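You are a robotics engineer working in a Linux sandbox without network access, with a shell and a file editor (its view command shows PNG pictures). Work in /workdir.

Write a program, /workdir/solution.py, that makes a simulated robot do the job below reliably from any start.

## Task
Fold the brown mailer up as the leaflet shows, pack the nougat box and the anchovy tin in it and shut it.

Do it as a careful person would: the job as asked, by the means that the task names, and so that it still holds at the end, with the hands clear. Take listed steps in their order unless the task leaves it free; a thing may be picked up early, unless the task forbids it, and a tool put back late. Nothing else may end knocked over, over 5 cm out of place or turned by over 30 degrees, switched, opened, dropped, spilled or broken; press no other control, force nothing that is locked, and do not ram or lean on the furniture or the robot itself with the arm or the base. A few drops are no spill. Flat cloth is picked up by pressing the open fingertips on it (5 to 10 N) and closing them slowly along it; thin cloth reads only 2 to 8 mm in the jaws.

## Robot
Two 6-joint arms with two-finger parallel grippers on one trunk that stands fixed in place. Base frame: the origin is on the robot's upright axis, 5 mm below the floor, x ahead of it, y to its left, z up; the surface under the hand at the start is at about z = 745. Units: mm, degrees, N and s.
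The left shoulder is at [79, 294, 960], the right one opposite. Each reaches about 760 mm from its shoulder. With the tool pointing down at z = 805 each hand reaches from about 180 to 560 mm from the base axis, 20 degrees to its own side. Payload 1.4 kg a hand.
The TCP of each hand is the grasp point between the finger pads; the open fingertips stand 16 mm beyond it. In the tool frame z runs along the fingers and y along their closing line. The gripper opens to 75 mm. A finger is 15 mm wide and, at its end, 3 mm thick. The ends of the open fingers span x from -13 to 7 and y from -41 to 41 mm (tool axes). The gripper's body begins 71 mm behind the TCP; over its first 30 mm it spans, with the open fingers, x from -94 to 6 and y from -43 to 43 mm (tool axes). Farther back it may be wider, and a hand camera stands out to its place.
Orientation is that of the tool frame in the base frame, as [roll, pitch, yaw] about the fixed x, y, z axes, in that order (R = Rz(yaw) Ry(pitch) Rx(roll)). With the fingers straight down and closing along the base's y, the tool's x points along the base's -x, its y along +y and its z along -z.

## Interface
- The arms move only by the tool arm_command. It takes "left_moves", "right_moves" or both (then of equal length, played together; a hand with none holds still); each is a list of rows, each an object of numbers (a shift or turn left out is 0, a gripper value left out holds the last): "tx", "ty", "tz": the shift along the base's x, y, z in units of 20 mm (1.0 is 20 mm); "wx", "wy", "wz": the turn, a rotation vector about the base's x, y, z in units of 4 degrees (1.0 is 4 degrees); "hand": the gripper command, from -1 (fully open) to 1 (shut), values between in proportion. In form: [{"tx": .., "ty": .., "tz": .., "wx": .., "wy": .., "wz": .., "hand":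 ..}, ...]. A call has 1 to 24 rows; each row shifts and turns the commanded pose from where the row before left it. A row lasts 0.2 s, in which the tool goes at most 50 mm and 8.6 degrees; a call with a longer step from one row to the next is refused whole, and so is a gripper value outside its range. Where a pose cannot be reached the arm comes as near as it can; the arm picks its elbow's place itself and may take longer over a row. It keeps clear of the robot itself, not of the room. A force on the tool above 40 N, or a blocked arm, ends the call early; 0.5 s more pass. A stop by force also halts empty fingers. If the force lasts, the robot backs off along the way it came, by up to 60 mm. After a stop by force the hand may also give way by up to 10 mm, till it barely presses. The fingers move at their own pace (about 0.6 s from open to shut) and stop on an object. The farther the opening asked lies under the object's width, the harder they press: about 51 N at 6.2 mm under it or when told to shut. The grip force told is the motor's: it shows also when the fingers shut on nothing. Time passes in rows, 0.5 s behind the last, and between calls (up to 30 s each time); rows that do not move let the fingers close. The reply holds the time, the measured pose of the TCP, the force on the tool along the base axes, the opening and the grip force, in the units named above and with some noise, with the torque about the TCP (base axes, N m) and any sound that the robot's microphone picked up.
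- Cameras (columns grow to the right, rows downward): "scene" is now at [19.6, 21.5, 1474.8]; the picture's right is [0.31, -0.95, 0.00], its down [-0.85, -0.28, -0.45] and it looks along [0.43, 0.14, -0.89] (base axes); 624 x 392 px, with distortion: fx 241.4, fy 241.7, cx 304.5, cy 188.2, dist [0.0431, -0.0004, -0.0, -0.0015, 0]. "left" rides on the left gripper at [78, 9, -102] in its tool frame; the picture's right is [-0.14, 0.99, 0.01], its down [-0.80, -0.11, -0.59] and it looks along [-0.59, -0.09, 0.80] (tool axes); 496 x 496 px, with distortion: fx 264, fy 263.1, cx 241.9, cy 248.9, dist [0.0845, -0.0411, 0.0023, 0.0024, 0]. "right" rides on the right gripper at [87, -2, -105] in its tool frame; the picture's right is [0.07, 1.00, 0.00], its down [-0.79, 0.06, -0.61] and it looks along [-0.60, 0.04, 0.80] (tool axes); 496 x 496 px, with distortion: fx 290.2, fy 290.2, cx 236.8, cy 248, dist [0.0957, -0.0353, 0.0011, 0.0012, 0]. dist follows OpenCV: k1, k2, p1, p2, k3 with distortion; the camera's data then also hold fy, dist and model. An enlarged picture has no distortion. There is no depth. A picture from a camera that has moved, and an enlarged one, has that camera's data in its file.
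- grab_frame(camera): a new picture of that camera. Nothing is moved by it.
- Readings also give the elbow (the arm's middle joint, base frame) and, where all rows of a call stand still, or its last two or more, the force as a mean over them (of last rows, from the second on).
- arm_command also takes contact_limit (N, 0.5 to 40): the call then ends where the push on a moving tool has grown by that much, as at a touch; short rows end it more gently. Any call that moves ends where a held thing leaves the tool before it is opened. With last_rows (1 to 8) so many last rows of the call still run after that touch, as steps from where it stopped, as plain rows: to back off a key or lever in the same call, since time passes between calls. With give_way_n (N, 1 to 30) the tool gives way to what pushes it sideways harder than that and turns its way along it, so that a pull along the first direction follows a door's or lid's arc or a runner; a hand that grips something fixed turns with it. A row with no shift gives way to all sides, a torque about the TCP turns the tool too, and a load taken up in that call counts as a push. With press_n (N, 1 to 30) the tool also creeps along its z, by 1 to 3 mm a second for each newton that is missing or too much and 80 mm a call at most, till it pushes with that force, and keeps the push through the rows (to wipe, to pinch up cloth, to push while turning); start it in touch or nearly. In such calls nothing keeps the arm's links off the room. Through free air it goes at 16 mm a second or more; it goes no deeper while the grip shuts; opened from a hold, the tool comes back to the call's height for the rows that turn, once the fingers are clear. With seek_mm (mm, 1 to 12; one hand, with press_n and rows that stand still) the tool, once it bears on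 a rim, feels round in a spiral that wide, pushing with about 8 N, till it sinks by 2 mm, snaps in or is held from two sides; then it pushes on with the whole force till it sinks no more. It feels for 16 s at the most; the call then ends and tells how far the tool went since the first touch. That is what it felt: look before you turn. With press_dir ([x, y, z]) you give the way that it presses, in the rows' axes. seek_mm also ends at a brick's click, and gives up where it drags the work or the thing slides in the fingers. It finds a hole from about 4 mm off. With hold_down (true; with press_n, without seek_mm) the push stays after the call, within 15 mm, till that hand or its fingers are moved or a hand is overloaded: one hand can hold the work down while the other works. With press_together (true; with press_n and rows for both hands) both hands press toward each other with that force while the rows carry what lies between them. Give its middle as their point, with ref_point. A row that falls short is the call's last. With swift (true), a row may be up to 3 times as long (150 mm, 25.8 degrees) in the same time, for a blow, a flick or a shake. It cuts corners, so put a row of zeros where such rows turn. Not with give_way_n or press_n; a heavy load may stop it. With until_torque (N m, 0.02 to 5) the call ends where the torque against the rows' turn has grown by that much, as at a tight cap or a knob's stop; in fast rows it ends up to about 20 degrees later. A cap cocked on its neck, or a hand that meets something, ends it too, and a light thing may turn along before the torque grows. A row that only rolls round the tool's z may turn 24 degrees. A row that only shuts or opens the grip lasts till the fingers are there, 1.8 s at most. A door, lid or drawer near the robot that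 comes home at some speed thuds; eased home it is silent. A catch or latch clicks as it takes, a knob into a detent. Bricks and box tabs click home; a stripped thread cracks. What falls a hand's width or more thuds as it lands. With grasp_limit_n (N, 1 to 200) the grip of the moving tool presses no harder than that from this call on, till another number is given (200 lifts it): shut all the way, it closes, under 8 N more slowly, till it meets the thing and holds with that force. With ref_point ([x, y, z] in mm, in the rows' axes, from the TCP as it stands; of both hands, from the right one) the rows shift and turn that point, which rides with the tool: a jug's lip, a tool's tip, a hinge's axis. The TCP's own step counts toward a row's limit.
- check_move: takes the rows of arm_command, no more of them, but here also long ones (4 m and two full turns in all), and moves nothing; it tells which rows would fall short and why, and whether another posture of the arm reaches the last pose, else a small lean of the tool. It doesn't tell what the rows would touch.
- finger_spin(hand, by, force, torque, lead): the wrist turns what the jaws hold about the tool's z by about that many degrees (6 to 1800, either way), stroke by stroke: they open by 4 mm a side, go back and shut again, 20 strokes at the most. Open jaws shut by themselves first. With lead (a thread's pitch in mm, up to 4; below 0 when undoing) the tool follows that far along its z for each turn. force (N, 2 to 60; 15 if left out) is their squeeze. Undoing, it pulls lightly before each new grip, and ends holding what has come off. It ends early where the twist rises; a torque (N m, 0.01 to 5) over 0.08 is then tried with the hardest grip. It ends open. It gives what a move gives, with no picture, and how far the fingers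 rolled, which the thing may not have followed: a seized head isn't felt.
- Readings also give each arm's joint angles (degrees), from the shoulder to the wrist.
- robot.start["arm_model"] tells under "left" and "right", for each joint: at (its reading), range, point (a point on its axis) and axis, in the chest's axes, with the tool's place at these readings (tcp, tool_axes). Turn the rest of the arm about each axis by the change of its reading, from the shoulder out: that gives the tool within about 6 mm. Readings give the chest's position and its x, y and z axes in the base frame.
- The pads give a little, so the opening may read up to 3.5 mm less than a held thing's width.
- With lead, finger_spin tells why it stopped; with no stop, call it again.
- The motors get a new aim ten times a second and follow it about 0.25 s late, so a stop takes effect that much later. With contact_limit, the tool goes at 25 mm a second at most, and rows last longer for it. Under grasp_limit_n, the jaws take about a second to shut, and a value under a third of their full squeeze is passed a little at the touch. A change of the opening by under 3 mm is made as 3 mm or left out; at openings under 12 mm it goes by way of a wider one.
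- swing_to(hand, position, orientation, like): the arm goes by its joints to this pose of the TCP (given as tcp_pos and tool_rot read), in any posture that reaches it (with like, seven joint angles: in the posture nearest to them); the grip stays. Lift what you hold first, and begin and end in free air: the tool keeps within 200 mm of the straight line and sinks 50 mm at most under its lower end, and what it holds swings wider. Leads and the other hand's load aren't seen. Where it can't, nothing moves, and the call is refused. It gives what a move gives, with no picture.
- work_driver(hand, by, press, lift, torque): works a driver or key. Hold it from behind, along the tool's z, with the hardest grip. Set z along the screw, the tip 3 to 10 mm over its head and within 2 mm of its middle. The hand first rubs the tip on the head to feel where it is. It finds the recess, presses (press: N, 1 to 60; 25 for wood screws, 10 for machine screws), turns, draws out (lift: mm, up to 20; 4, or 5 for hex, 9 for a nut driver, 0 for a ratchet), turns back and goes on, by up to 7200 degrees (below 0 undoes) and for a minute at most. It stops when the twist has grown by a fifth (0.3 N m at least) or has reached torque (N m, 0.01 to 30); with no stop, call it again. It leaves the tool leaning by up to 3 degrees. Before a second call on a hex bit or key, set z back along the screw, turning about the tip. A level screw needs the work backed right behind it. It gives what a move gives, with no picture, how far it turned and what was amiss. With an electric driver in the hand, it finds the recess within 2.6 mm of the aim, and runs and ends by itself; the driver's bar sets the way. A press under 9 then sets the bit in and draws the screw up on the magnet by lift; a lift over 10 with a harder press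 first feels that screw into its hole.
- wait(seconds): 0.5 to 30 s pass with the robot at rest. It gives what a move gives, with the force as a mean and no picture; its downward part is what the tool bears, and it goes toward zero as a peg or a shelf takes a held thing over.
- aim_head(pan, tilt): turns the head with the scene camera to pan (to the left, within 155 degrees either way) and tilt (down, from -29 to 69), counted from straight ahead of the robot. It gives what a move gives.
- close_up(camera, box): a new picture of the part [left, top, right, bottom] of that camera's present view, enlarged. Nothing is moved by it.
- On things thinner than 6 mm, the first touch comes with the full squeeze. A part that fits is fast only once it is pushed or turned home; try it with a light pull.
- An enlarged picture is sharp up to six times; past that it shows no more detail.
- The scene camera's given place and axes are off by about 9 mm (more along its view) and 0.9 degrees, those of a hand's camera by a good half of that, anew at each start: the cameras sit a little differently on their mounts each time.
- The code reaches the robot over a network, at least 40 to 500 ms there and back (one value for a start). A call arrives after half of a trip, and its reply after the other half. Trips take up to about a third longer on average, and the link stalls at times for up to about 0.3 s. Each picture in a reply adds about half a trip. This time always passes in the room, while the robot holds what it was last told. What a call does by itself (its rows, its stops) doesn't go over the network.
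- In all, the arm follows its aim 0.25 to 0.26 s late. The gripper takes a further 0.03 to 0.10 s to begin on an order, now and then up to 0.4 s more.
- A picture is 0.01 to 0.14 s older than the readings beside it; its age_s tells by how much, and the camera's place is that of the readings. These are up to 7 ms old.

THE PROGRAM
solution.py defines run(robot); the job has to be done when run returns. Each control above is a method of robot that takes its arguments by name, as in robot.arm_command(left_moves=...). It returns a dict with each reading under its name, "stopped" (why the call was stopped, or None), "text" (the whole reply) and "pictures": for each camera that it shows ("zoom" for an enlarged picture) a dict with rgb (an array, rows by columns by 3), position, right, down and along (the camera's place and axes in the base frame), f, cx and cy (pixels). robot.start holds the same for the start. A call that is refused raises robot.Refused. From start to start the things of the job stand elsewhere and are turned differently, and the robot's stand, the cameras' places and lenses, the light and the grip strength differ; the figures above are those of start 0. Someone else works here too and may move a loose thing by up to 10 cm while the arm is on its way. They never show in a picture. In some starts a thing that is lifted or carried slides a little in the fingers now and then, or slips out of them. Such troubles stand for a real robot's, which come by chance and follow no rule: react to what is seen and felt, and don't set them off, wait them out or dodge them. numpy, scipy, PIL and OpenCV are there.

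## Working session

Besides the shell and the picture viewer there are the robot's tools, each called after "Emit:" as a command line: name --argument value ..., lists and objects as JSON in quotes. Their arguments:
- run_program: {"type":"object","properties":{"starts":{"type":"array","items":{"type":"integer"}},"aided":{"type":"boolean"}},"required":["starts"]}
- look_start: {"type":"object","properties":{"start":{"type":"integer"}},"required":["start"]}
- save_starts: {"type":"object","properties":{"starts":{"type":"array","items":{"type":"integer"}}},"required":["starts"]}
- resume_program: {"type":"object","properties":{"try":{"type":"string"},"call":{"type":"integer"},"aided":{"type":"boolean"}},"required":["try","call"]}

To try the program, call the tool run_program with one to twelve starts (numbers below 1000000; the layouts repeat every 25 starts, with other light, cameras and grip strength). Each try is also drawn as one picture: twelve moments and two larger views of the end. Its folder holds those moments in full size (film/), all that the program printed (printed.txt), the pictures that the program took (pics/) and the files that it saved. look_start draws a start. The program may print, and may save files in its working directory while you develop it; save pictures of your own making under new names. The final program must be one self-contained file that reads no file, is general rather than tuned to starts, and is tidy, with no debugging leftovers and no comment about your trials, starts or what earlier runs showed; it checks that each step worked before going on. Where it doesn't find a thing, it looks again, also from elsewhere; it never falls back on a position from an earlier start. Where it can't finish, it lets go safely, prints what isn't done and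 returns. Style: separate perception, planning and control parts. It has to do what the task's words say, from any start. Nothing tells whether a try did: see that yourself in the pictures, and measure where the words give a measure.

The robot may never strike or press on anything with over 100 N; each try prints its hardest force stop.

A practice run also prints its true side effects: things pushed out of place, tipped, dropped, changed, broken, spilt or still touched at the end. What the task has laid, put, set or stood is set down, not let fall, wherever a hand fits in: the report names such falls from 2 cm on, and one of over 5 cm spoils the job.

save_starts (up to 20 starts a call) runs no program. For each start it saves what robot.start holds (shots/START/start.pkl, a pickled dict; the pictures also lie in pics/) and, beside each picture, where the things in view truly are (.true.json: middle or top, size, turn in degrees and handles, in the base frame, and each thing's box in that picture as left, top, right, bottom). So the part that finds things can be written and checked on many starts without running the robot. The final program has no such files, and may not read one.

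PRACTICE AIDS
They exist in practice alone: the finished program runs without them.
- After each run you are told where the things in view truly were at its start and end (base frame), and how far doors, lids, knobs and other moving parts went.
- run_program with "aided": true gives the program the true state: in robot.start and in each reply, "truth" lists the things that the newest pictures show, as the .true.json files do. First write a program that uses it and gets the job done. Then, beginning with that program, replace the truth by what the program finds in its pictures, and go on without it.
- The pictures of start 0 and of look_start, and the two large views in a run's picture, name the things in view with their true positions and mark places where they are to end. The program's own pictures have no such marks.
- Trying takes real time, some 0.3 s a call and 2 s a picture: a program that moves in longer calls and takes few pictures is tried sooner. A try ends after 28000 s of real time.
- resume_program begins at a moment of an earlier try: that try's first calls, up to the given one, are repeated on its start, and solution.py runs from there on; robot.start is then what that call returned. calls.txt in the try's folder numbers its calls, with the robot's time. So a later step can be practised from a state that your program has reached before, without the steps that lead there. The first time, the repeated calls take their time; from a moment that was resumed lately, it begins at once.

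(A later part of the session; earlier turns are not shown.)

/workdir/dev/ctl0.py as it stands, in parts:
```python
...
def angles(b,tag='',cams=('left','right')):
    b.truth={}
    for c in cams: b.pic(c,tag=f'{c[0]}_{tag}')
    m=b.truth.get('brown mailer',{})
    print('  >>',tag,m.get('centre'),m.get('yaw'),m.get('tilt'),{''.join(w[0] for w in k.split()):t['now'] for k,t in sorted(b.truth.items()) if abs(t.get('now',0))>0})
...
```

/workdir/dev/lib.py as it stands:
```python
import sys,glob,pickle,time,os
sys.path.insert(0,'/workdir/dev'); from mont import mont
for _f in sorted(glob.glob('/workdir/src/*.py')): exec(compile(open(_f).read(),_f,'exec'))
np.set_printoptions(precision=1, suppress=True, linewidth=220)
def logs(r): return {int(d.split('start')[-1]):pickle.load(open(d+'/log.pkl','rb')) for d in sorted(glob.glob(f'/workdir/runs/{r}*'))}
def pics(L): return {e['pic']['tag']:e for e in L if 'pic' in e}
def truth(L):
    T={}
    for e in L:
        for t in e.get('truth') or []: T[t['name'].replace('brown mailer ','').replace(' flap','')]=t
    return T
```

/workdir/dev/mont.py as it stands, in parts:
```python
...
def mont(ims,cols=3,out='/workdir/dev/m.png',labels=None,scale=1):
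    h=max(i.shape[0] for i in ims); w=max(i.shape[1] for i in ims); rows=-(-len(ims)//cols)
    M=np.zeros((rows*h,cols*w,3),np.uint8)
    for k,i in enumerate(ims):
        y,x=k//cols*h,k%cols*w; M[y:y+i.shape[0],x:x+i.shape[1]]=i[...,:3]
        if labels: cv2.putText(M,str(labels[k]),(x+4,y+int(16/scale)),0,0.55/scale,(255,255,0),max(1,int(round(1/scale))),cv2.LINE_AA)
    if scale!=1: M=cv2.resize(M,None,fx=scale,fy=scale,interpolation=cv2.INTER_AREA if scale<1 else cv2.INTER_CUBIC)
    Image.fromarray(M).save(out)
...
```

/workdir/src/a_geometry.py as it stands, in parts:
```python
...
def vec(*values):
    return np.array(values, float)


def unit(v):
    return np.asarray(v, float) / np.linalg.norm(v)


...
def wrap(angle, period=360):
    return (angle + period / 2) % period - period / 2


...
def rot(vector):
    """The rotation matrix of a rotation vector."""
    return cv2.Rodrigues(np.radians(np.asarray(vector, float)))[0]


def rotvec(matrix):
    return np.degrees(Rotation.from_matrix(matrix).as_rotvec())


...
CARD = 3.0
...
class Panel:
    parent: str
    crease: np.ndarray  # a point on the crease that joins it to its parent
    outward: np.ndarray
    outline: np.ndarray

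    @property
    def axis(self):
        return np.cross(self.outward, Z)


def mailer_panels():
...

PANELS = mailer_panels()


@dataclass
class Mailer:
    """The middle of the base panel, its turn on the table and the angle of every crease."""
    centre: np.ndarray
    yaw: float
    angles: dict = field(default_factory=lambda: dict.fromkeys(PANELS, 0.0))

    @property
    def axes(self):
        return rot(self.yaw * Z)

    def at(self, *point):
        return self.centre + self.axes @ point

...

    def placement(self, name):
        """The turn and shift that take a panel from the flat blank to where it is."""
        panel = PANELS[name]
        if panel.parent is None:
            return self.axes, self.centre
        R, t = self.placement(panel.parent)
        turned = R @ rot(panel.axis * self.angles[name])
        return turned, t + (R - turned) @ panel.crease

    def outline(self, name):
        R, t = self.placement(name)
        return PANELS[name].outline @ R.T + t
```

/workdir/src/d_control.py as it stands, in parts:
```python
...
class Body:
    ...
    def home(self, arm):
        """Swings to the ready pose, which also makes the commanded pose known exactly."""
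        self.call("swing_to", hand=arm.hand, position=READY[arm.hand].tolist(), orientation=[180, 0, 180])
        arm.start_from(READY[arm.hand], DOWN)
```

View /workdir/dev/m.png

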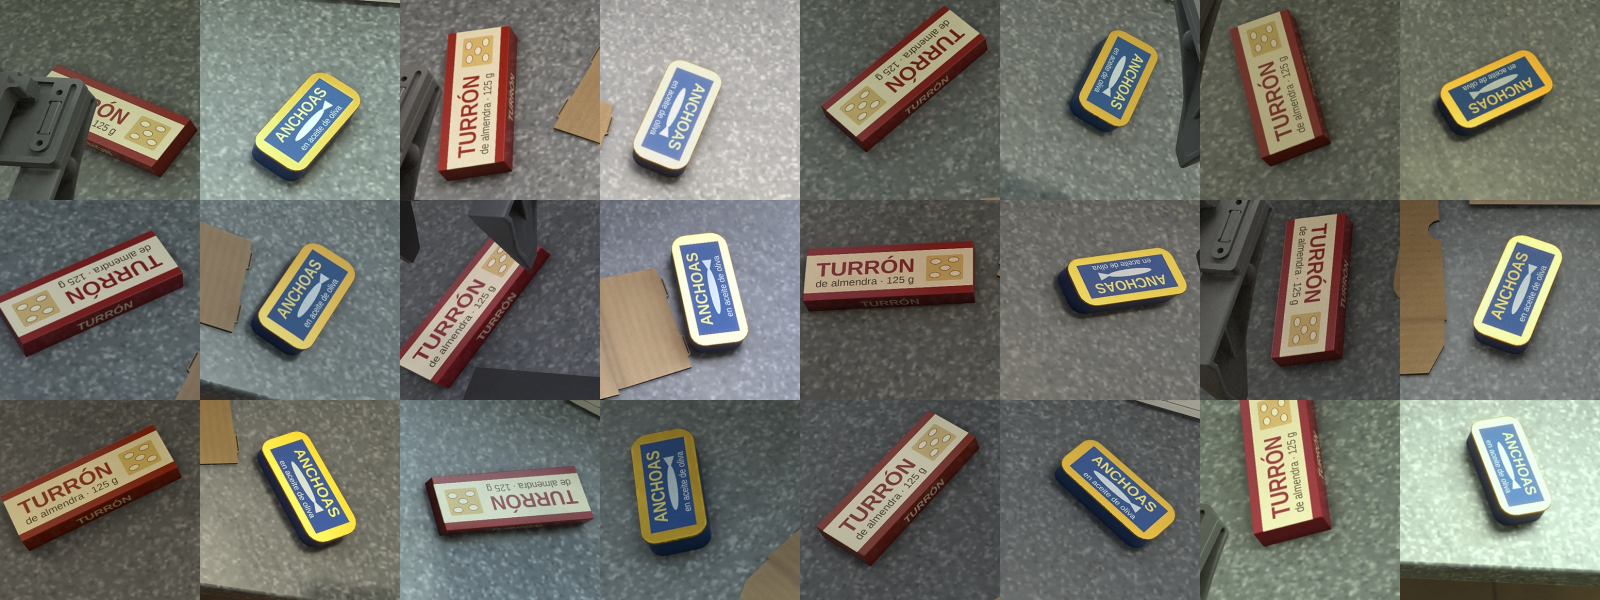

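```bash
cd /workdir && python3 - <<'P'
s=open('src/a_geometry.py').read()
s=s.replace('''    def placement(self, name):
        """The turn and shift that take a panel from the flat blank to where it is."""
        panel = PANELS[name]
        if panel.parent is None:
            return self.axes, self.centre
        R, t = self.placement(panel.parent)
        turned = R @ rot(panel.axis * self.angles[name])
        return turned, t + (R - turned) @ panel.crease

    def outline(self, name):
        R, t = self.placement(name)
        return PANELS[name].outline @ R.T + t
''','''    def placements(self):
        """The turn and shift that take each panel from the flat blank to where it is."""
        placed = {"base": (self.axes, self.centre)}
        for name in CREASES:
            panel = PANELS[name]
            R, t = placed[panel.parent]
            turned = R @ rot(panel.axis * self.angles[name])
            placed[name] = turned, t + (R - turned) @ panel.crease
        return placed

    def placement(self, name):
        return self.placements()[name]

    def outlines(self, face=0):
        return [(PANELS[name].outline + face * CARD / 2 * Z) @ R.T + t for name, (R, t) in self.placements().items()]


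# --- The goods

@dataclass
class Ware:
    """A kind of packet: its top is a label in a frame of another colour."""
    size: tuple
    label: tuple
    channels: tuple  # the first of these colours is stronger against the second in the label than in the frame
    scales: tuple


WARES = {"nougat box": Ware((135, 50, 17), (121, 40), (1, 0), (1.0,)),
         "anchovy tin": Ware((99, 46, 20), (75, 35), (2, 0), (0.93, 1.0, 1.07))}


def rectangle(length, width):
    return np.array([(x * length / 2, y * width / 2, 0) for x, y in ((1, 1), (-1, 1), (-1, -1), (1, -1))])


@dataclass
class Packet:
    name: str
    foot: np.ndarray  # the middle of its underside
    yaw: float

    @property
    def corners(self):
        return self.foot + rectangle(*WARES[self.name].size[:2]) @ rot(self.yaw * Z).T

''')
s=s.replace('''    @property
    def axis(self):
        return np.cross(self.outward, Z)
''','''    def __post_init__(self):
        self.axis = np.cross(self.outward, Z)
''')
s=s.replace('''PANELS = mailer_panels()
''','''PANELS = mailer_panels()
CREASES = list(PANELS)[1:]


def carried_by(crease):
    """The panels that turn with a crease."""
    return [crease] + [name for child in CREASES if PANELS[child].parent == crease for name in carried_by(child)]
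''').replace("dict.fromkeys(PANELS, 0.0)","dict.fromkeys(CREASES, 0.0)")
open('src/a_geometry.py','w').write(s)
P
cat > src/b_perception.py <<'E'
# ======================================================================================
# Perception
# ======================================================================================

def blur(image, sigma):
    return cv2.GaussianBlur(image, (0, 0), sigma)


def sample(image, pixels):
    pixels = np.float32(pixels)
    return cv2.remap(image, pixels[..., 0], pixels[..., 1], cv2.INTER_LINEAR)


def fill(image, polygons, value):
    for polygon in polygons:
        cv2.fillPoly(image, [np.int32(np.clip(polygon, -4000, 4000) * 16)], value, shift=4)
    return image


def grow(mask, radius):
    return cv2.dilate(np.uint8(mask), cv2.getStructuringElement(cv2.MORPH_ELLIPSE, (2 * radius + 1,) * 2)) > 0


def tint(rgb, first, second):
    """How much stronger one colour is than another, whatever the brightness."""
    return np.log((rgb[..., first] + 8) / (rgb[..., second] + 8))


@dataclass
class View:
    """A picture without distortion, and the camera's place and axes."""
    rgb: np.ndarray
    K: np.ndarray
    p: np.ndarray
    R: np.ndarray

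    @classmethod
    def of(cls, picture):
        K = np.array([[picture["f"], 0, picture["cx"]], [0, picture.get("fy", picture["f"]), picture["cy"]], [0, 0, 1]])
        rgb = np.float32(picture["rgb"])
        if "dist" in picture:
            rgb = cv2.undistort(rgb, K, vec(*picture["dist"]))
        axes = np.column_stack([picture[key] for key in ("right", "down", "along")])
        return cls(rgb, K, vec(*picture["position"]), Rotation.from_matrix(axes).as_matrix())

    def remounted(self, mount):
        """The same picture with the camera shifted and turned in its own axes."""
        return replace(self, p=self.p + self.R @ mount[:3], R=self.R @ rot(mount[3:]))

    def mount_of(self, other):
        return np.r_[(other.p - self.p) @ self.R, rotvec(self.R.T @ other.R)]

    def project(self, points):
        rays = (points - self.p) @ self.R @ self.K.T
        return rays[..., :2] / np.maximum(rays[..., 2:], 1e-3)

    def shows(self, pixels, margin=4):
        return np.all((pixels > margin) & (pixels < vec(*self.rgb.shape[1::-1]) - 1 - margin), axis=-1)


@dataclass
class Grid:
    """A raster on a level plane. Its columns run along x and its rows along y."""
    centre: np.ndarray
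    extent: tuple
    cell: float

    def __post_init__(self):
        x, y = (np.arange(-int(side / 2 / self.cell), int(side / 2 / self.cell) + 1) * self.cell for side in self.extent)
        self.points = self.centre + x[None, :, None] * X + y[:, None, None] * Y

    def pixels(self, points):
        return (points - self.points[0, 0])[..., :2] / self.cell

    def mask(self, polygons):
        return fill(np.zeros(self.points.shape[:2], np.uint8), map(self.pixels, polygons), 1) > 0

    def picture(self, view, image=None):
        return sample(view.rgb if image is None else image, view.project(self.points))


# --- Finding things by shape and colour

def match_shape(grid, image, shape, rim, yaws):
    """The contrast, place and turn at which a shape is most above the rim round it."""
    size = 2 * (max(np.linalg.norm(polygon, axis=1).max() for polygon in shape) + rim + grid.cell)
    stamp, best = Grid(np.zeros(3), (size, size), grid.cell), (-np.inf,)
    for yaw in yaws:
        inside = stamp.mask([polygon @ rot(yaw * Z).T for polygon in shape])
        around = grow(inside, int(round(rim / grid.cell))) & ~inside
        contrast = cv2.filter2D(image, -1, np.float32(inside / inside.sum() - around / around.sum()))
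        index = np.unravel_index(contrast.argmax(), contrast.shape)
        if contrast[index] > best[0]:
            best = (contrast[index], grid.points[index], yaw)
    return best


def find_blank(view, height):
    grid = Grid(vec(480, 0, height), (900, 1400), 5)
    contrast, centre, yaw = match_shape(grid, tint(grid.picture(view), 0, 2), [panel.outline for panel in PANELS.values()],
                                        20, range(-180, 180, 4))
    return Mailer(centre, yaw) if contrast > 0.15 else None


def find_packet(view, name, around, extent, cell):
    """Looks for a packet that stands at the height of a point and within some extent round it."""
    ware = WARES[name]
    grid = Grid(around + ware.size[2] * Z, extent, cell)
    image = tint(grid.picture(view), *ware.channels)
    yaw = match_shape(grid, image, [rectangle(*ware.label)], 5, range(0, 180, 6))[2]
    contrast, top, yaw = max((match_shape(grid, image, [scale * rectangle(*ware.label)], 5, range(yaw - 4, yaw + 5))
                              for scale in ware.scales), key=lambda match: match[0])
    find_packet.contrast = contrast
    return Packet(name, top - ware.size[2] * Z, yaw) if contrast > 0.1 else None


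# --- The mailer's edges in a picture

class Blank:
    """Points along the panels' outlines, and a raster that tells which panel lies where."""
    grid = Grid(vec(0, 80, 0), (470, 420), 0.5)

    def __init__(self):
        self.labels = np.full(self.grid.points.shape[:2], -1, np.int32)
        rows = []
        for index, panel in enumerate(PANELS.values()):
            self.labels[self.grid.mask([panel.outline])] = index
            for a, b in zip(panel.outline, np.roll(panel.outline, -1, 0)):
                count = int(np.linalg.norm(b - a) / 4.5)
                rows += [(index, a + (i + 0.5) / count * (b - a), np.cross(unit(b - a), Z)) for i in range(count)]
        self.panel, self.point, self.normal = map(np.array, zip(*rows))
        neighbour = self.label_at(self.point + 0.8 * self.normal)
        self.crease = np.where(neighbour < 0, 0, np.maximum(neighbour, self.panel))  # 0 for a cut edge
        self.carries = np.array([[name in carried_by(crease) for crease in CREASES] for name in PANELS])

    def label_at(self, points):
        x, y = np.moveaxis(np.clip(self.grid.pixels(points) + 0.5, 0, vec(*self.labels.shape[::-1]) - 1).astype(int), -1, 0)
        return self.labels[y, x]


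BLANK = Blank()


@dataclass
class Edges:
    """Points on the mailer's visible edges."""
    panel: np.ndarray
    point: np.ndarray
    pixel: np.ndarray
    across: np.ndarray  # the direction across the edge in the picture, away from the panel
    gain: np.ndarray  # pixels in that direction for each mm along x, y and z
    length: np.ndarray
    fluted: np.ndarray  # the cut through the card's flutes is seen
    outer: np.ndarray  # there is no card beyond it


class CardPicture:
    """What a view shows of brown card, and how well a state of the mailer fits that."""

    def __init__(self, view, mailer):
        self.view = view
        rgb = blur(view.rgb, 1.0)
        brown = tint(blur(rgb, 1.5), 0, 2)
        near = grow(self.silhouette(mailer), 30) & (rgb.max(axis=2) > 30)
        split = brown[near].mean()
        for _ in range(4):
            split = (np.median(brown[near & (brown <= split)]) + np.median(brown[near & (brown >= split)])) / 2
        grey = np.median(rgb[near & (brown <= split)], axis=0)
        warmth = rgb[..., 0] - rgb[..., 2] * grey[0] / grey[2]
        warmth /= np.median(warmth[near & (brown >= split)])
        light = blur(view.rgb[..., 0] + view.rgb[..., 1], 0.6)
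        zigzag = np.sqrt(np.maximum(cv2.cornerMinEigenVal(light / np.median(light[near & (brown >= split)]), 3), 0))
        self.card = np.float32(brown > split - 0.05)
        self.features = np.dstack([*np.gradient(warmth)[::-1], blur(zigzag, 1.2) * np.clip(4 * blur(warmth, 2), 0, 1)])

    def silhouette(self, mailer):
        outlines = [self.view.project(outline) for outline in mailer.outlines()]
        return fill(np.zeros(self.view.rgb.shape[:2], np.uint8), outlines, 1)

    def edges(self, mailer, silhouette=None):
        view, own = self.view, BLANK.panel
        R, t = map(np.array, zip(*mailer.placements().values()))
        middle = np.einsum("nij,nj->ni", R[own], BLANK.point) + t[own]
        outward = np.einsum("nij,nj->ni", R[own], BLANK.normal)
        sight = (view.p - middle) / np.linalg.norm(view.p - middle, axis=1, keepdims=True)
        face = np.sign(np.sum(R[own, :, 2] * sight, axis=1))
        bend = face * vec(0, *(mailer.angles[name] for name in CREASES))[BLANK.crease]
        cut_seen = (BLANK.crease == 0) * np.sum(outward * sight, axis=1)
        fluted = (cut_seen > 0.55) & (abs(BLANK.normal[:, 1]) > 0.8)
        lit_cut = (cut_seen > 0) * np.clip(1.5 * outward[:, 2], 0, 1)
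        point = middle + CARD / 2 * ((face * np.where(fluted, 0, 1 - 2 * lit_cut))[:, None] * R[own, :, 2]
                                     - np.clip(bend / 90, -0.7, 1)[:, None] * outward)
        pixel = view.project(point)
        along = view.project(point + np.cross(R[own, :, 2], outward)) - pixel
        length = np.linalg.norm(along, axis=1) + 1e-9
        across = along[:, ::-1] * (1, -1) / length[:, None]
        across *= np.sign(np.sum(across * (view.project(point + outward) - pixel), axis=1))[:, None]
        rows = view.K @ view.R.T
        gain = (across @ rows[:2] - np.sum(across * pixel, axis=1)[:, None] * rows[2]) / ((point - view.p) @ rows[2])[:, None]

        eye, local = (view.p - t)[:, None] @ R, (point + 4 * sight - t[:, None]) @ R
        index, hidden = np.arange(len(R))[:, None], np.zeros(len(own), bool)
        for level in (-CARD / 2, CARD / 2):
            share = (eye[..., 2] - level) / (eye[..., 2] - local[..., 2] + 1e-9)
            hit = BLANK.label_at(eye + share[..., None] * (local - eye)) == index
            hidden |= np.any(hit & (share > 0) & (share < 1) & (index != own), axis=0)
        keep = ~hidden & view.shows(pixel) & ((BLANK.crease == 0) | (abs(bend) > 35))
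        silhouette = self.silhouette(mailer) if silhouette is None else silhouette
        beyond = sample(silhouette, pixel[:, None] + vec(3.5, 6)[:, None] * across[:, None])
        slit = (BLANK.crease == 0) & (abs(BLANK.point[:, 1]) < 58) & (abs(BLANK.point[:, 1]) > 55) & beyond.any(axis=1)
        keep &= fluted | ~slit
        return Edges(*(a[keep] for a in (own, point, pixel, across, gain, 4.5 * length, fluted, ~beyond.any(axis=1))))

    def response(self, edges, offsets):
        """How much the picture looks like each edge, at these offsets across it. A clear edge gives 1 or more."""
        values = sample(self.features, edges.pixel[:, None] + offsets[:, None] * edges.across[:, None])
        drop = -np.sum(values[..., :2] * edges.across[:, None], axis=2)
        return np.where(edges.fluted[:, None], values[..., 2] / 0.035, np.where(edges.outer[:, None], drop, abs(drop)) / 0.09)

    def locate(self, edges, reach):
        """The offset of the best match for each edge, and a weight for it."""
        offsets = np.arange(-reach - 1, reach + 1.1, 0.5)
        response = self.response(edges, offsets)
        best = np.argmax(response * (1 - 0.5 * (offsets / (reach + 1)) ** 2), axis=1)
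        inner = np.clip(best, 1, len(offsets) - 2)
        a, b, c = (response[np.arange(len(best)), inner + i] for i in (-1, 0, 1))
        fraction = np.clip(0.25 * (a - c) / np.minimum(a - 2 * b + c, -1e-6), -0.7, 0.7)
        return offsets[inner] + fraction, (best == inner) * np.clip(1.5 * b - 0.5, 0, 1) * np.where(edges.outer | edges.fluted, 1, 0.3)

    def support(self, edges):
        return np.clip(self.response(edges, vec(-1.4, 0, 1.4)).max(axis=1), 0, 1)

    def score(self, mailer):
        """The length of the edges that the picture bears out, and the card that the silhouette covers."""
        silhouette = self.silhouette(mailer)
        edges = self.edges(mailer, silhouette)
        covered = cv2.countNonZero(silhouette) * (2 * cv2.mean(self.card, silhouette)[0] - 1)
        return np.sum(edges.length * (self.support(edges) - 0.5)) + covered / 12


def robust_step(slopes, offsets, weights, scale, spreads, errors):
    """The step that best explains the offsets, without straying from a guess by many times its spread."""
    step = np.zeros(len(spreads))
    for narrowing in (4, 2, 1, 1, 1):
        trust = weights / ((narrowing * scale) ** 2 + (offsets - slopes @ step) ** 2) / 10
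        information = slopes.T @ (trust[:, None] * slopes)
        step = np.linalg.solve(information + np.diag(spreads ** -2.0), slopes.T @ (trust * offsets) - errors / spreads ** 2)
    return step, information


def locate_camera(view, mailer, reaches=(40, 30, 20, 12, 7, 4, 2, 2)):
    """The view with the camera where the mailer's edges put it, how well they fix it, and the share that fits."""
    picture = CardPicture(view, mailer)
    for reach in reaches:
        now, edges = picture.view, picture.edges(mailer)
        slopes = -np.c_[edges.gain @ now.R, np.radians(np.cross(edges.point - now.p, edges.gain)) @ now.R]
        step, information = robust_step(slopes, *picture.locate(edges, reach), reach / 6, np.repeat([30.0, 4.0], 3), view.mount_of(now))
        picture.view = now.remounted(step)
    return picture.view, information, picture.support(picture.edges(mailer)).mean()


def refine(pictures, guess, reaches=(10, 6, 4, 2.5, 2)):
    """Moves the mailer and its creases onto the edges in the pictures."""
    def values(mailer):
        return vec(*mailer.centre[:2], mailer.yaw, *(mailer.angles[name] for name in CREASES))

    mailer = guess
    for reach in reaches:
        placed, parts = mailer.placements(), []
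        axes = np.array([placed[name][0] @ PANELS[name].axis for name in CREASES])
        hinges = np.array([placed[name][0] @ PANELS[name].crease + placed[name][1] for name in CREASES])
        for picture in pictures:
            edges = picture.edges(mailer)
            moment = np.radians(np.cross(edges.point - mailer.centre, edges.gain))
            folds = moment @ axes.T + edges.gain @ np.radians(np.cross(hinges - mailer.centre, axes)).T
            parts.append((np.c_[edges.gain[:, :2], moment[:, 2], folds * BLANK.carries[edges.panel]], *picture.locate(edges, reach)))
        spreads = np.r_[20, 20, 10, np.full(len(CREASES), 8.0)]
        step, _ = robust_step(*map(np.concatenate, zip(*parts)), reach / 5, spreads, values(mailer) - values(guess))
        x, y, yaw, *angles = values(mailer) + step
        mailer = Mailer(vec(x, y, guess.centre[2]), yaw, dict(zip(CREASES, angles)))
    return mailer


E
cat >> dev/lib.py <<'E'
def true_mailer(T,old=None,z=None):
    m=T['brown mailer']; M=Mailer(vec(*m['centre'][:2],z or (m['centre'][2]+sum(m['foot_top_z']))/3),m['yaw'],dict(old.angles) if old else dict.fromkeys(CREASES,0.))
    for n in CREASES:
        if n in T: M.angles[n]=T[n]['now']
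    return M
def draw(pic,M,k=1):
    im=cv2.resize(np.uint8(pic.view.rgb.clip(0,255)),None,fx=k,fy=k,interpolation=cv2.INTER_CUBIC); e=pic.edges(M); s=pic.support(e)
    for u,f,o,w in zip(e.pixel,e.fluted,e.outer,s): cv2.circle(im,tuple(np.int32(((u+.5)*k-.5)*16).tolist()),16,(255,0,0) if w<.5 else (0,255,255) if f else (0,255,0) if o else (255,255,255),-1,shift=4)
    return im
def short(k): return ''.join(w[0] for w in k.split())
E
python3 - <<'P'
exec(open('dev/lib.py').read())
ims=[]
for s,L in logs('056').items():
    T=truth(L); P=pics(L); v=View.of(P['scene']['pic']); t0=time.time(); M=find_blank(v,745); t1=time.time(); G=true_mailer(T)
    z=View.of(P['blank']['pic']); z2,I,sup=locate_camera(z,M); t2=time.time(); mt=z.mount_of(locate_camera(z,G)[0])
    o=f"{s} {M.centre-G.centre} {wrap(M.yaw-G.yaw):.0f} mount {z.mount_of(z2)} sup {sup:.2f} t {t1-t0:.1f} {t2-t1:.1f}"
    for n in WARES:
        p=find_packet(v.remounted(mt),n,vec(450,0,G.centre[2]-1.5),(640,1300),2.5); c=find_packet.contrast
        q=find_packet(View.of(P[n]['pic']).remounted(mt),n,vec(*T[n]['centre'][:2],G.centre[2]-1.5),(200,200),1)
        o+=f" | {(p.foot-T[n]['centre'])[:2].round() if p else None} {c:.2f} {(q.foot-T[n]['centre'])[:2]} {wrap(q.yaw-T[n]['yaw'],180):.0f} {find_packet.contrast:.2f}"
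    print(o,'%.1f'%(time.time()-t2))
P
```

```text
26 [-25.  -14.    1.3] 0 mount [  8.9  25.2 -15.6   1.7  -0.5  -0.5] sup 0.99 t 0.2 0.1 | [-4. -8.] 0.26 [-5. -8.] 1 0.40 | [0. 4.] 0.51 [ 5. -2.] 1 0.99 0.8
27 [-17.    8.    6.7] 0 mount [ -8.6   4.2 -23.9   0.8   0.8  -1.9] sup 0.99 t 0.3 0.1 | [-8. -4.] 0.38 [-8. -6.] 0 0.62 | [-24. 556.] 0.38 [1. 0.] 1 0.35 0.8
28 [20.  -7.   1.7] -1 mount [  4.6 -12.6   8.3  -0.5  -0.2   0.8] sup 1.00 t 0.3 0.1 | [-4.  2.] 0.28 [-6.  1.] 1 0.54 | [1. 4.] 0.61 [1. 3.] 1 1.19 0.7
29 [ 5.   5.  10.7] -2 mount [ -9.8 -12.1  -5.7  -0.7   0.7   1.4] sup 0.97 t 0.2 0.1 | [-6. -4.] 0.30 [-5. -5.] 0 0.48 | [ 0. -1.] 0.65 [ 3. -5.] 0 1.26 0.8
30 [ 5.   6.  -3.3] -1 mount [-10.7   5.7  13.1   0.7   0.7   0.2] sup 0.98 t 0.2 0.1 | [-45. -30.] 0.26 [-6.  2.] 1 0.58 | [1. 2.] 0.60 [ 7. -3.] -1 1.00 0.8
31 [3.  2.  2.3] -2 mount [-8.7  6.7 18.4  0.5  0.2  2. ] sup 0.87 t 0.3 0.1 | [-4. -3.] 0.22 [-4. -5.] 0 0.40 | [0. 6.] 0.35 [1. 3.] -3 0.48 0.8
32 [25.  -2.  -4.7] 1 mount [  1.  -15.6  28.7  -0.7   0.3  -0.7] sup 0.99 t 0.2 0.1 | [ 2. -4.] 0.34 [ 1. -5.] 0 0.50 | [-3.  2.] 0.52 [-2. -1.] 0 1.01 0.7
35 [  6.  -21.    3.7] 0 mount [  9.5 -10.   -5.7  -0.4  -0.5  -0.4] sup 1.00 t 0.2 0.1 | [-4. -2.] 0.29 [-4. -3.] 0 0.49 | [-0.  0.] 0.39 [-1. -1.] 0 0.57 0.8
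37 [ 9.   3.  -1.3] -1 mount [-7.5 -8.4 13.2 -0.5  0.3  1.2] sup 1.00 t 0.2 0.1 | [-0. -2.] 0.35 [-1. -4.] 0 0.52 | [-1.  4.] 0.71 [0. 3.] -1 1.28 0.7
38 [-5.   8.   9.3] 1 mount [-4.8 -4.  14.5 -0.1  0.3 -0.5] sup 1.00 t 0.2 0.1 | [-50.   4.] 0.19 [-3.  9.] 0 0.37 | [ 0. -1.] 0.71 [-7. -4.] 0 1.33 0.7
40 [ 7.  -7.   0.7] 1 mount [-3.9 -4.7  5.6 -0.2  0.3 -1.3] sup 1.00 t 0.2 0.1 | [-6. -1.] 0.25 [-5. -3.] 0 0.40 | [0. 0.] 0.63 [ 0. -1.] 0 1.25 0.7
43 [36.   8.  -2.3] -2 mount [-21.2 -14.   34.8  -0.3   0.7   1.6] sup 0.97 t 0.2 0.1 | [-11.  -6.] 0.24 [-9. -6.] 2 0.54 | [-107.  518.] 0.24 [1. 3.] 0 0.41 0.7
```

```bash
cd /workdir && python3 - <<'P'
exec(open('dev/lib.py').read())
ims=[]; tabs=[]
for s,L in logs('056').items():
    T=truth(L); P=pics(L); G=true_mailer(T); z=View.of(P['blank']['pic']); mt=z.mount_of(locate_camera(z,G)[0])
    if s in(28,32,37,27):
      for n in WARES:
        g=Grid(np.zeros(3),(160,70),1/3); t=T[n]; g.points=g.points@rot(t['yaw']*Z).T+vec(*t['centre'][:2],t['foot_top_z'][1]); im=np.uint8(g.picture(View.of(P[n]['pic']).remounted(mt))); im[::15,::15]=(0,255,0); ims.append(im)
mont(ims,4)
P
```

```text
(no output)
```

View /workdir/dev/m.png

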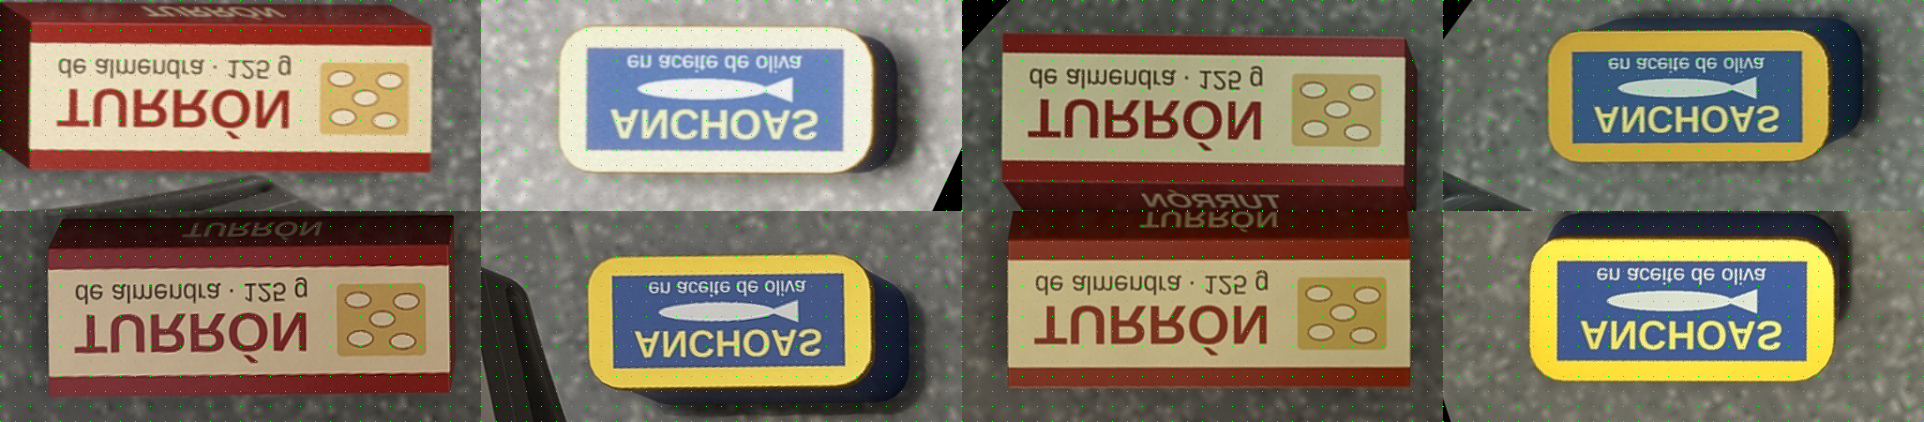

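```bash
cd /workdir && python3 - <<'P'
exec(open('dev/lib.py').read())
ims=[]
for s,L in logs('056').items():
    T=truth(L); P=pics(L); G=true_mailer(T); z=View.of(P['blank']['pic']); mt=z.mount_of(locate_camera(z,G)[0])
    g=Grid(vec(480,0,G.centre[2]),(760,1400),5); E=[]
    for k in('tl','tr'):
        v=View.of(P[k]['pic']).remounted(mt); l=v.rgb.mean(2); d=abs(blur(l,1)-blur(l,2.5)); e=g.picture(v,ndimage.median_filter(blur(d,1),15)); E.append(e)
    e=np.max(E,0); m=g.mask(G.outlines()); ring=grow(m,10)&~grow(m,4); ref=np.median(e[ring]); print(s,round(ref,2),end='; ')
    ims.append(cv2.applyColorMap(np.uint8(np.clip(e/ref*128,0,255)).T[::-1,::-1].copy(),cv2.COLORMAP_JET)[...,::-1])
mont(ims,4,scale=1.5)
P
```

```text
26 3.55; 27 3.32; 28 3.14; 29 2.62; 30 2.68; 31 2.7; 32 2.83; 35 2.52; 37 2.65; 38 2.6; 40 2.83; 43 3.08; 
```

View /workdir/dev/m.png

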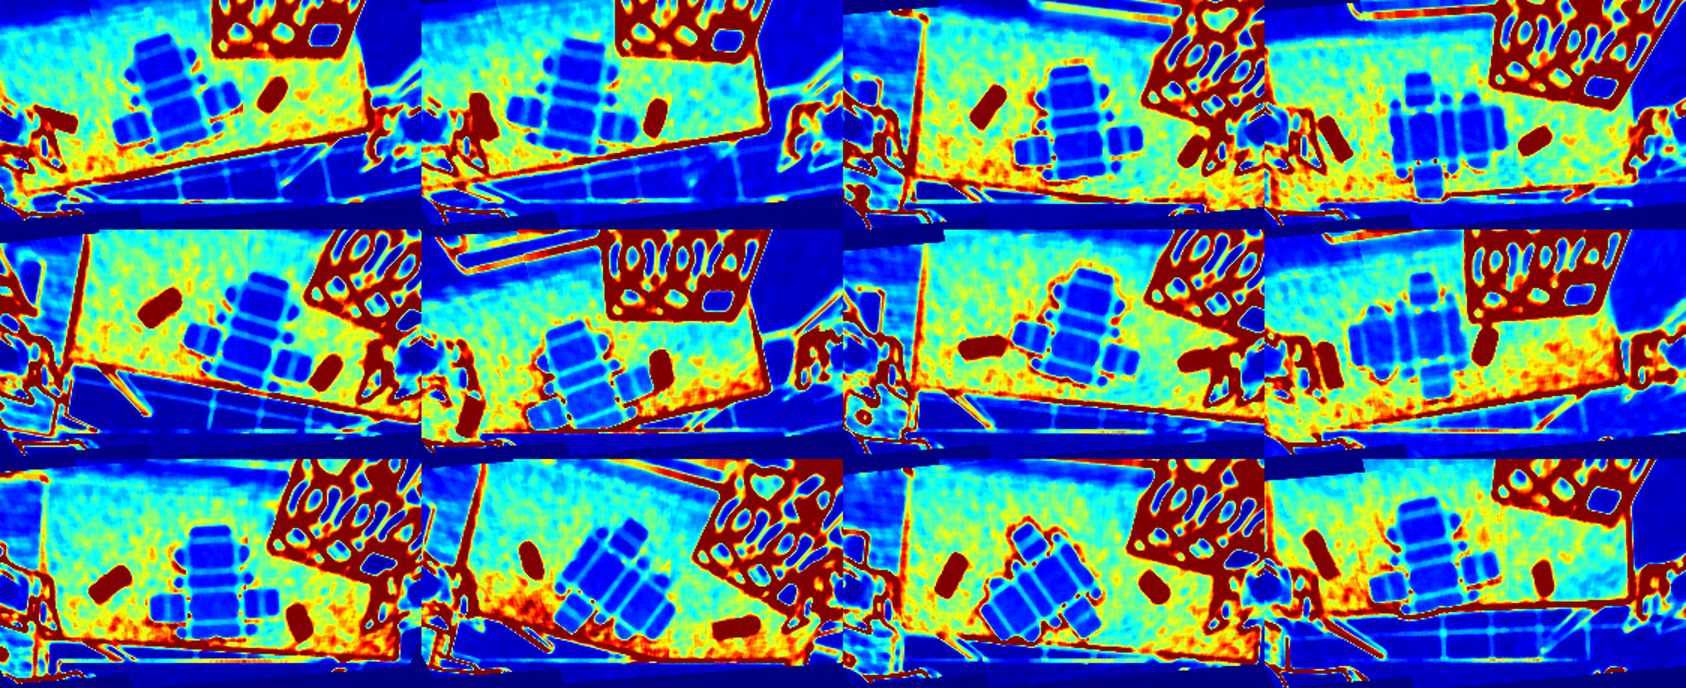

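```bash
cd /workdir && python3 - <<'P'
s=open('src/a_geometry.py').read()
a=s.index('@dataclass\nclass Ware'); b=s.index('@dataclass\nclass Packet')
s=s[:a]+'''def rectangle(length, width):
    return np.array([(x * length / 2, y * width / 2, 0) for x, y in ((1, 1), (-1, 1), (-1, -1), (1, -1))])


@dataclass
class Ware:
    """A kind of packet, known by the coloured marks and the label on its top."""
    size: tuple
    label: tuple
    marks: list
    channels: tuple  # in the marks the first of these colours stands out against the second
    variation: float  # of its size


WARES = {"nougat box": Ware((135, 50, 17), (134, 36), [rectangle(135, 7) + y * Y for y in (-21.5, 21.5)], (0, 1), 0.02),
         "anchovy tin": Ware((99, 46, 20), (81, 32), [rectangle(81, 32)], (2, 0), 0.12)}


'''+s[b:]
open('src/a_geometry.py','w').write(s)
s=open('src/b_perception.py').read()
a=s.index('def find_packet'); b=s.index("# --- The mailer's edges")
s=s[:a]+'''def find_packet(view, name, around, extent, cell, table=None):
    """Looks for a packet that stands at the height of a point and within some extent round it."""
    ware = WARES[name]
    grid = Grid(around + ware.size[2] * Z, extent, cell)
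    allowed = view.shows(view.project(grid.points), 10) & (table is None or table.support(grid.points) > -10)
    image = tint(grid.picture(view), *ware.channels)
    yaw = match_shape(grid, image, ware.marks, 5, range(0, 180, 4), allowed)[2]
    contrast, top, yaw = match_shape(grid, image, ware.marks, 5, range(yaw - 3, yaw + 4), allowed)
    find_packet.contrast = contrast
    if contrast < 0.12:
        return None
    for _ in range(2):
        top, yaw = fit_label(view, ware, top, yaw)
    return Packet(name, top - ware.size[2] * Z, yaw)


def fit_label(view, ware, top, yaw):
    """Shifts and turns a packet a little, till its label's four sides lie on edges in the picture."""
    patch, shifts = Grid(np.zeros(3), (190, 80), 0.5), np.arange(-12, 12.1, 0.5)

    def fit(turn):
        R = rot(turn * Z)
        colour = blur(np.log(sample(view.rgb, view.project(top + patch.points @ R.T)) + 25), 1.2)
        strength, shift = 0, np.zeros(3)
        for axis in (0, 1):
            steps = np.tanh(np.linalg.norm(np.gradient(colour, axis=1 - axis), axis=2) / 0.15)
            within = abs(patch.points[..., 1 - axis]) < ware.label[1 - axis] / 2
            profile = (steps * within).sum(axis=axis) / within.sum(axis=axis)
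            places = np.unique(patch.points[..., axis])
            halves = ware.label[axis] / 2 * (1 + ware.variation * np.linspace(-1, 1, 13))[:, None]
            pairs = np.sqrt(np.interp(shifts - halves, places, profile) * np.interp(shifts + halves, places, profile)).max(axis=0)
            strength, shift[axis] = strength + pairs.max(), shifts[pairs.argmax()]
        return strength, top + R @ shift, turn

    return max(map(fit, yaw + np.arange(-2, 3)), key=lambda result: result[0])[1:]


class Table:
    """The speckled top: how far it reaches, and what stands on it or beside it."""

    def __init__(self, views, mailer):
        self.height = mailer.centre[2] - CARD / 2
        self.grid = grid = Grid(vec(470, 0, self.height), (780, 1400), 5)
        speckle, brown = np.zeros((2, *grid.points.shape[:2]), np.float32)
        for view in views:
            light = view.rgb.mean(axis=2)
            shown = view.shows(view.project(grid.points))
            speckle[shown] = grid.picture(view, ndimage.median_filter(blur(abs(blur(light, 1) - blur(light, 2.5)), 1), 13))[shown]
            brown[shown] = grid.picture(view, tint(blur(view.rgb, 2), 0, 2))[shown]
        blank = grow(grid.mask(mailer.outlines()), 3)
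        ring = grow(blank, 6) & ~blank
        level = speckle / np.median(speckle[ring])
        bare = (level > 0.5) & (level < 2.3) & (abs(brown - np.median(brown[ring])) < 0.13)
        parts, _ = ndimage.label(grow(~grow(~(bare | blank), 4), 4))
        self.open = parts == np.bincount(parts[blank]).argmax()
        hull = cv2.convexHull(np.argwhere(grow(~grow(~self.open | blank, 3), 3))[:, ::-1].astype(np.int32))
        self.top = fill(np.zeros(blank.shape, np.uint8), [hull], 1) > 0
        self.depth = self.signed_distance(self.top)
        self.clear_of([])

    def signed_distance(self, mask):
        return self.grid.cell * np.float32(ndimage.distance_transform_edt(mask) - ndimage.distance_transform_edt(~mask))

    def clear_of(self, packets):
        """Takes all that is not open table, save these packets and the air in front of the table, for an obstacle."""
        self.open |= grow(self.grid.mask([packet.corners for packet in packets]), 5)
        in_front = np.cumsum(self.depth > 40, axis=1) == 0
        in_front &= ~in_front[:, -1:] & (self.grid.points[..., 0] > 110)
        self.distance = self.signed_distance(~grow(~grow(self.open | in_front, 6), 6))

    def lookup(self, image, points):
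        return ndimage.map_coordinates(image, self.grid.pixels(np.atleast_2d(points)).T[::-1], order=1, mode="nearest").T

    def support(self, points):
        """How far points lie inside the table's edge."""
        return self.lookup(self.depth, points)

    def room(self, points):
        """How far points lie from the nearest obstacle."""
        return self.lookup(self.distance, points)


'''+s[b:]
s=s.replace('def match_shape(grid, image, shape, rim, yaws):','def match_shape(grid, image, shape, rim, yaws, allowed=True):').replace('contrast = cv2.filter2D(','contrast = allowed * cv2.filter2D(')
open('src/b_perception.py','w').write(s)
P
cat > dev/t1.py <<'P'
exec(open('dev/lib.py').read())
ims=[]
for s,L in logs('056').items():
    T=truth(L); P=pics(L); v=View.of(P['scene']['pic']); G=true_mailer(T)
    z=View.of(P['blank']['pic']); t2=time.time(); mt=z.mount_of(locate_camera(z,G)[0]); V=[View.of(P[k]['pic']).remounted(mt) for k in('tl','tr')]; tb=Table(V,G)
    o=f"{s}"; K=[]
    for n in WARES:
        p=find_packet(v.remounted(mt),n,vec(450,0,G.centre[2]-1.5),(640,1300),2.5,tb); c=find_packet.contrast
        q=find_packet(View.of(P[n]['pic']).remounted(mt),n,vec(*T[n]['centre'][:2],G.centre[2]-1.5),(200,200),1.5); K.append(q)
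        o+=f" | {(p.foot-T[n]['centre'])[:2].round() if p else None} {c:.2f} {((q.foot-T[n]['centre'])@rot(q.yaw*Z))[:2]} {wrap(q.yaw-T[n]['yaw'],180):.0f} {find_packet.contrast:.2f}"
    print(o,'%.1f'%(time.time()-t2)); tb.clear_of(K)
    im=tb.grid.picture(v.remounted(mt)); im[tb.distance<0]=im[tb.distance<0]*.6+(90,0,0); im[abs(tb.depth)<6]=(0,255,0); ims.append(np.uint8(im).transpose(1,0,2)[::-1,::-1].copy())
mont(ims,4,scale=1.5)
P
python3 dev/t1.py
```

```text
26 | [-0. -2.] 0.21 [-2.1  0.3] 0 0.39 | [-3.  6.] 0.53 [ 5.4 -1.7] 0 1.12 1.6
27 | [-2. -2.] 0.35 [-3.1 -2.4] 0 0.71 | [-18. 558.] 0.34 [-1.  -1.9] 0 0.36 1.6
28 | [1. 1.] 0.24 [0.4 0.8] 1 0.62 | [-2. 10.] 0.60 [ 5.5 -2.6] 0 1.31 1.6
29 | [ 1. -0.] 0.25 [ 0.2 -1.3] 0 0.48 | [-9.  1.] 0.65 [-1. -0.] 0 1.47 1.7
30 | [-1.  0.] 0.21 [0.3 2.4] 0 0.71 | [1. 3.] 0.64 [ 0.5 -1.7] 0 0.95 1.6
31 | [-33. -30.] 0.16 [21.6  3.1] 1 0.37 | [2. 3.] 0.36 [1.6 2.1] 0 0.49 1.6
32 | [ 4. -2.] 0.27 [-2.7 -1.6] -1 0.60 | [-11.   6.] 0.51 [6.6 1.4] -1 1.15 1.6
35 | [3. 2.] 0.26 [ 1.4 -0.7] 0 0.53 | [0. 1.] 0.41 [0.9 0.4] 0 0.60 1.7
37 | [-28. -23.] 0.24 [-1.9  0.8] 0 0.50 | [-4.  1.] 0.71 [0.6 1.9] 0 1.39 1.7
38 | [-1.  4.] 0.24 [3.9 0.6] 0 0.38 | [-3. -2.] 0.75 [ 0.5 -1.4] 0 1.46 1.7
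40 | [ 1. -1.] 0.18 [-1.   2.9] 0 0.37 | [0. 8.] 0.66 [-4.5 -1.1] 0 1.46 1.7
43 | [-1. -1.] 0.22 [-15.9  -0.9] 0 0.55 | [-3.  5.] 0.22 [-2.1  4.8] 0 0.43 1.7
```

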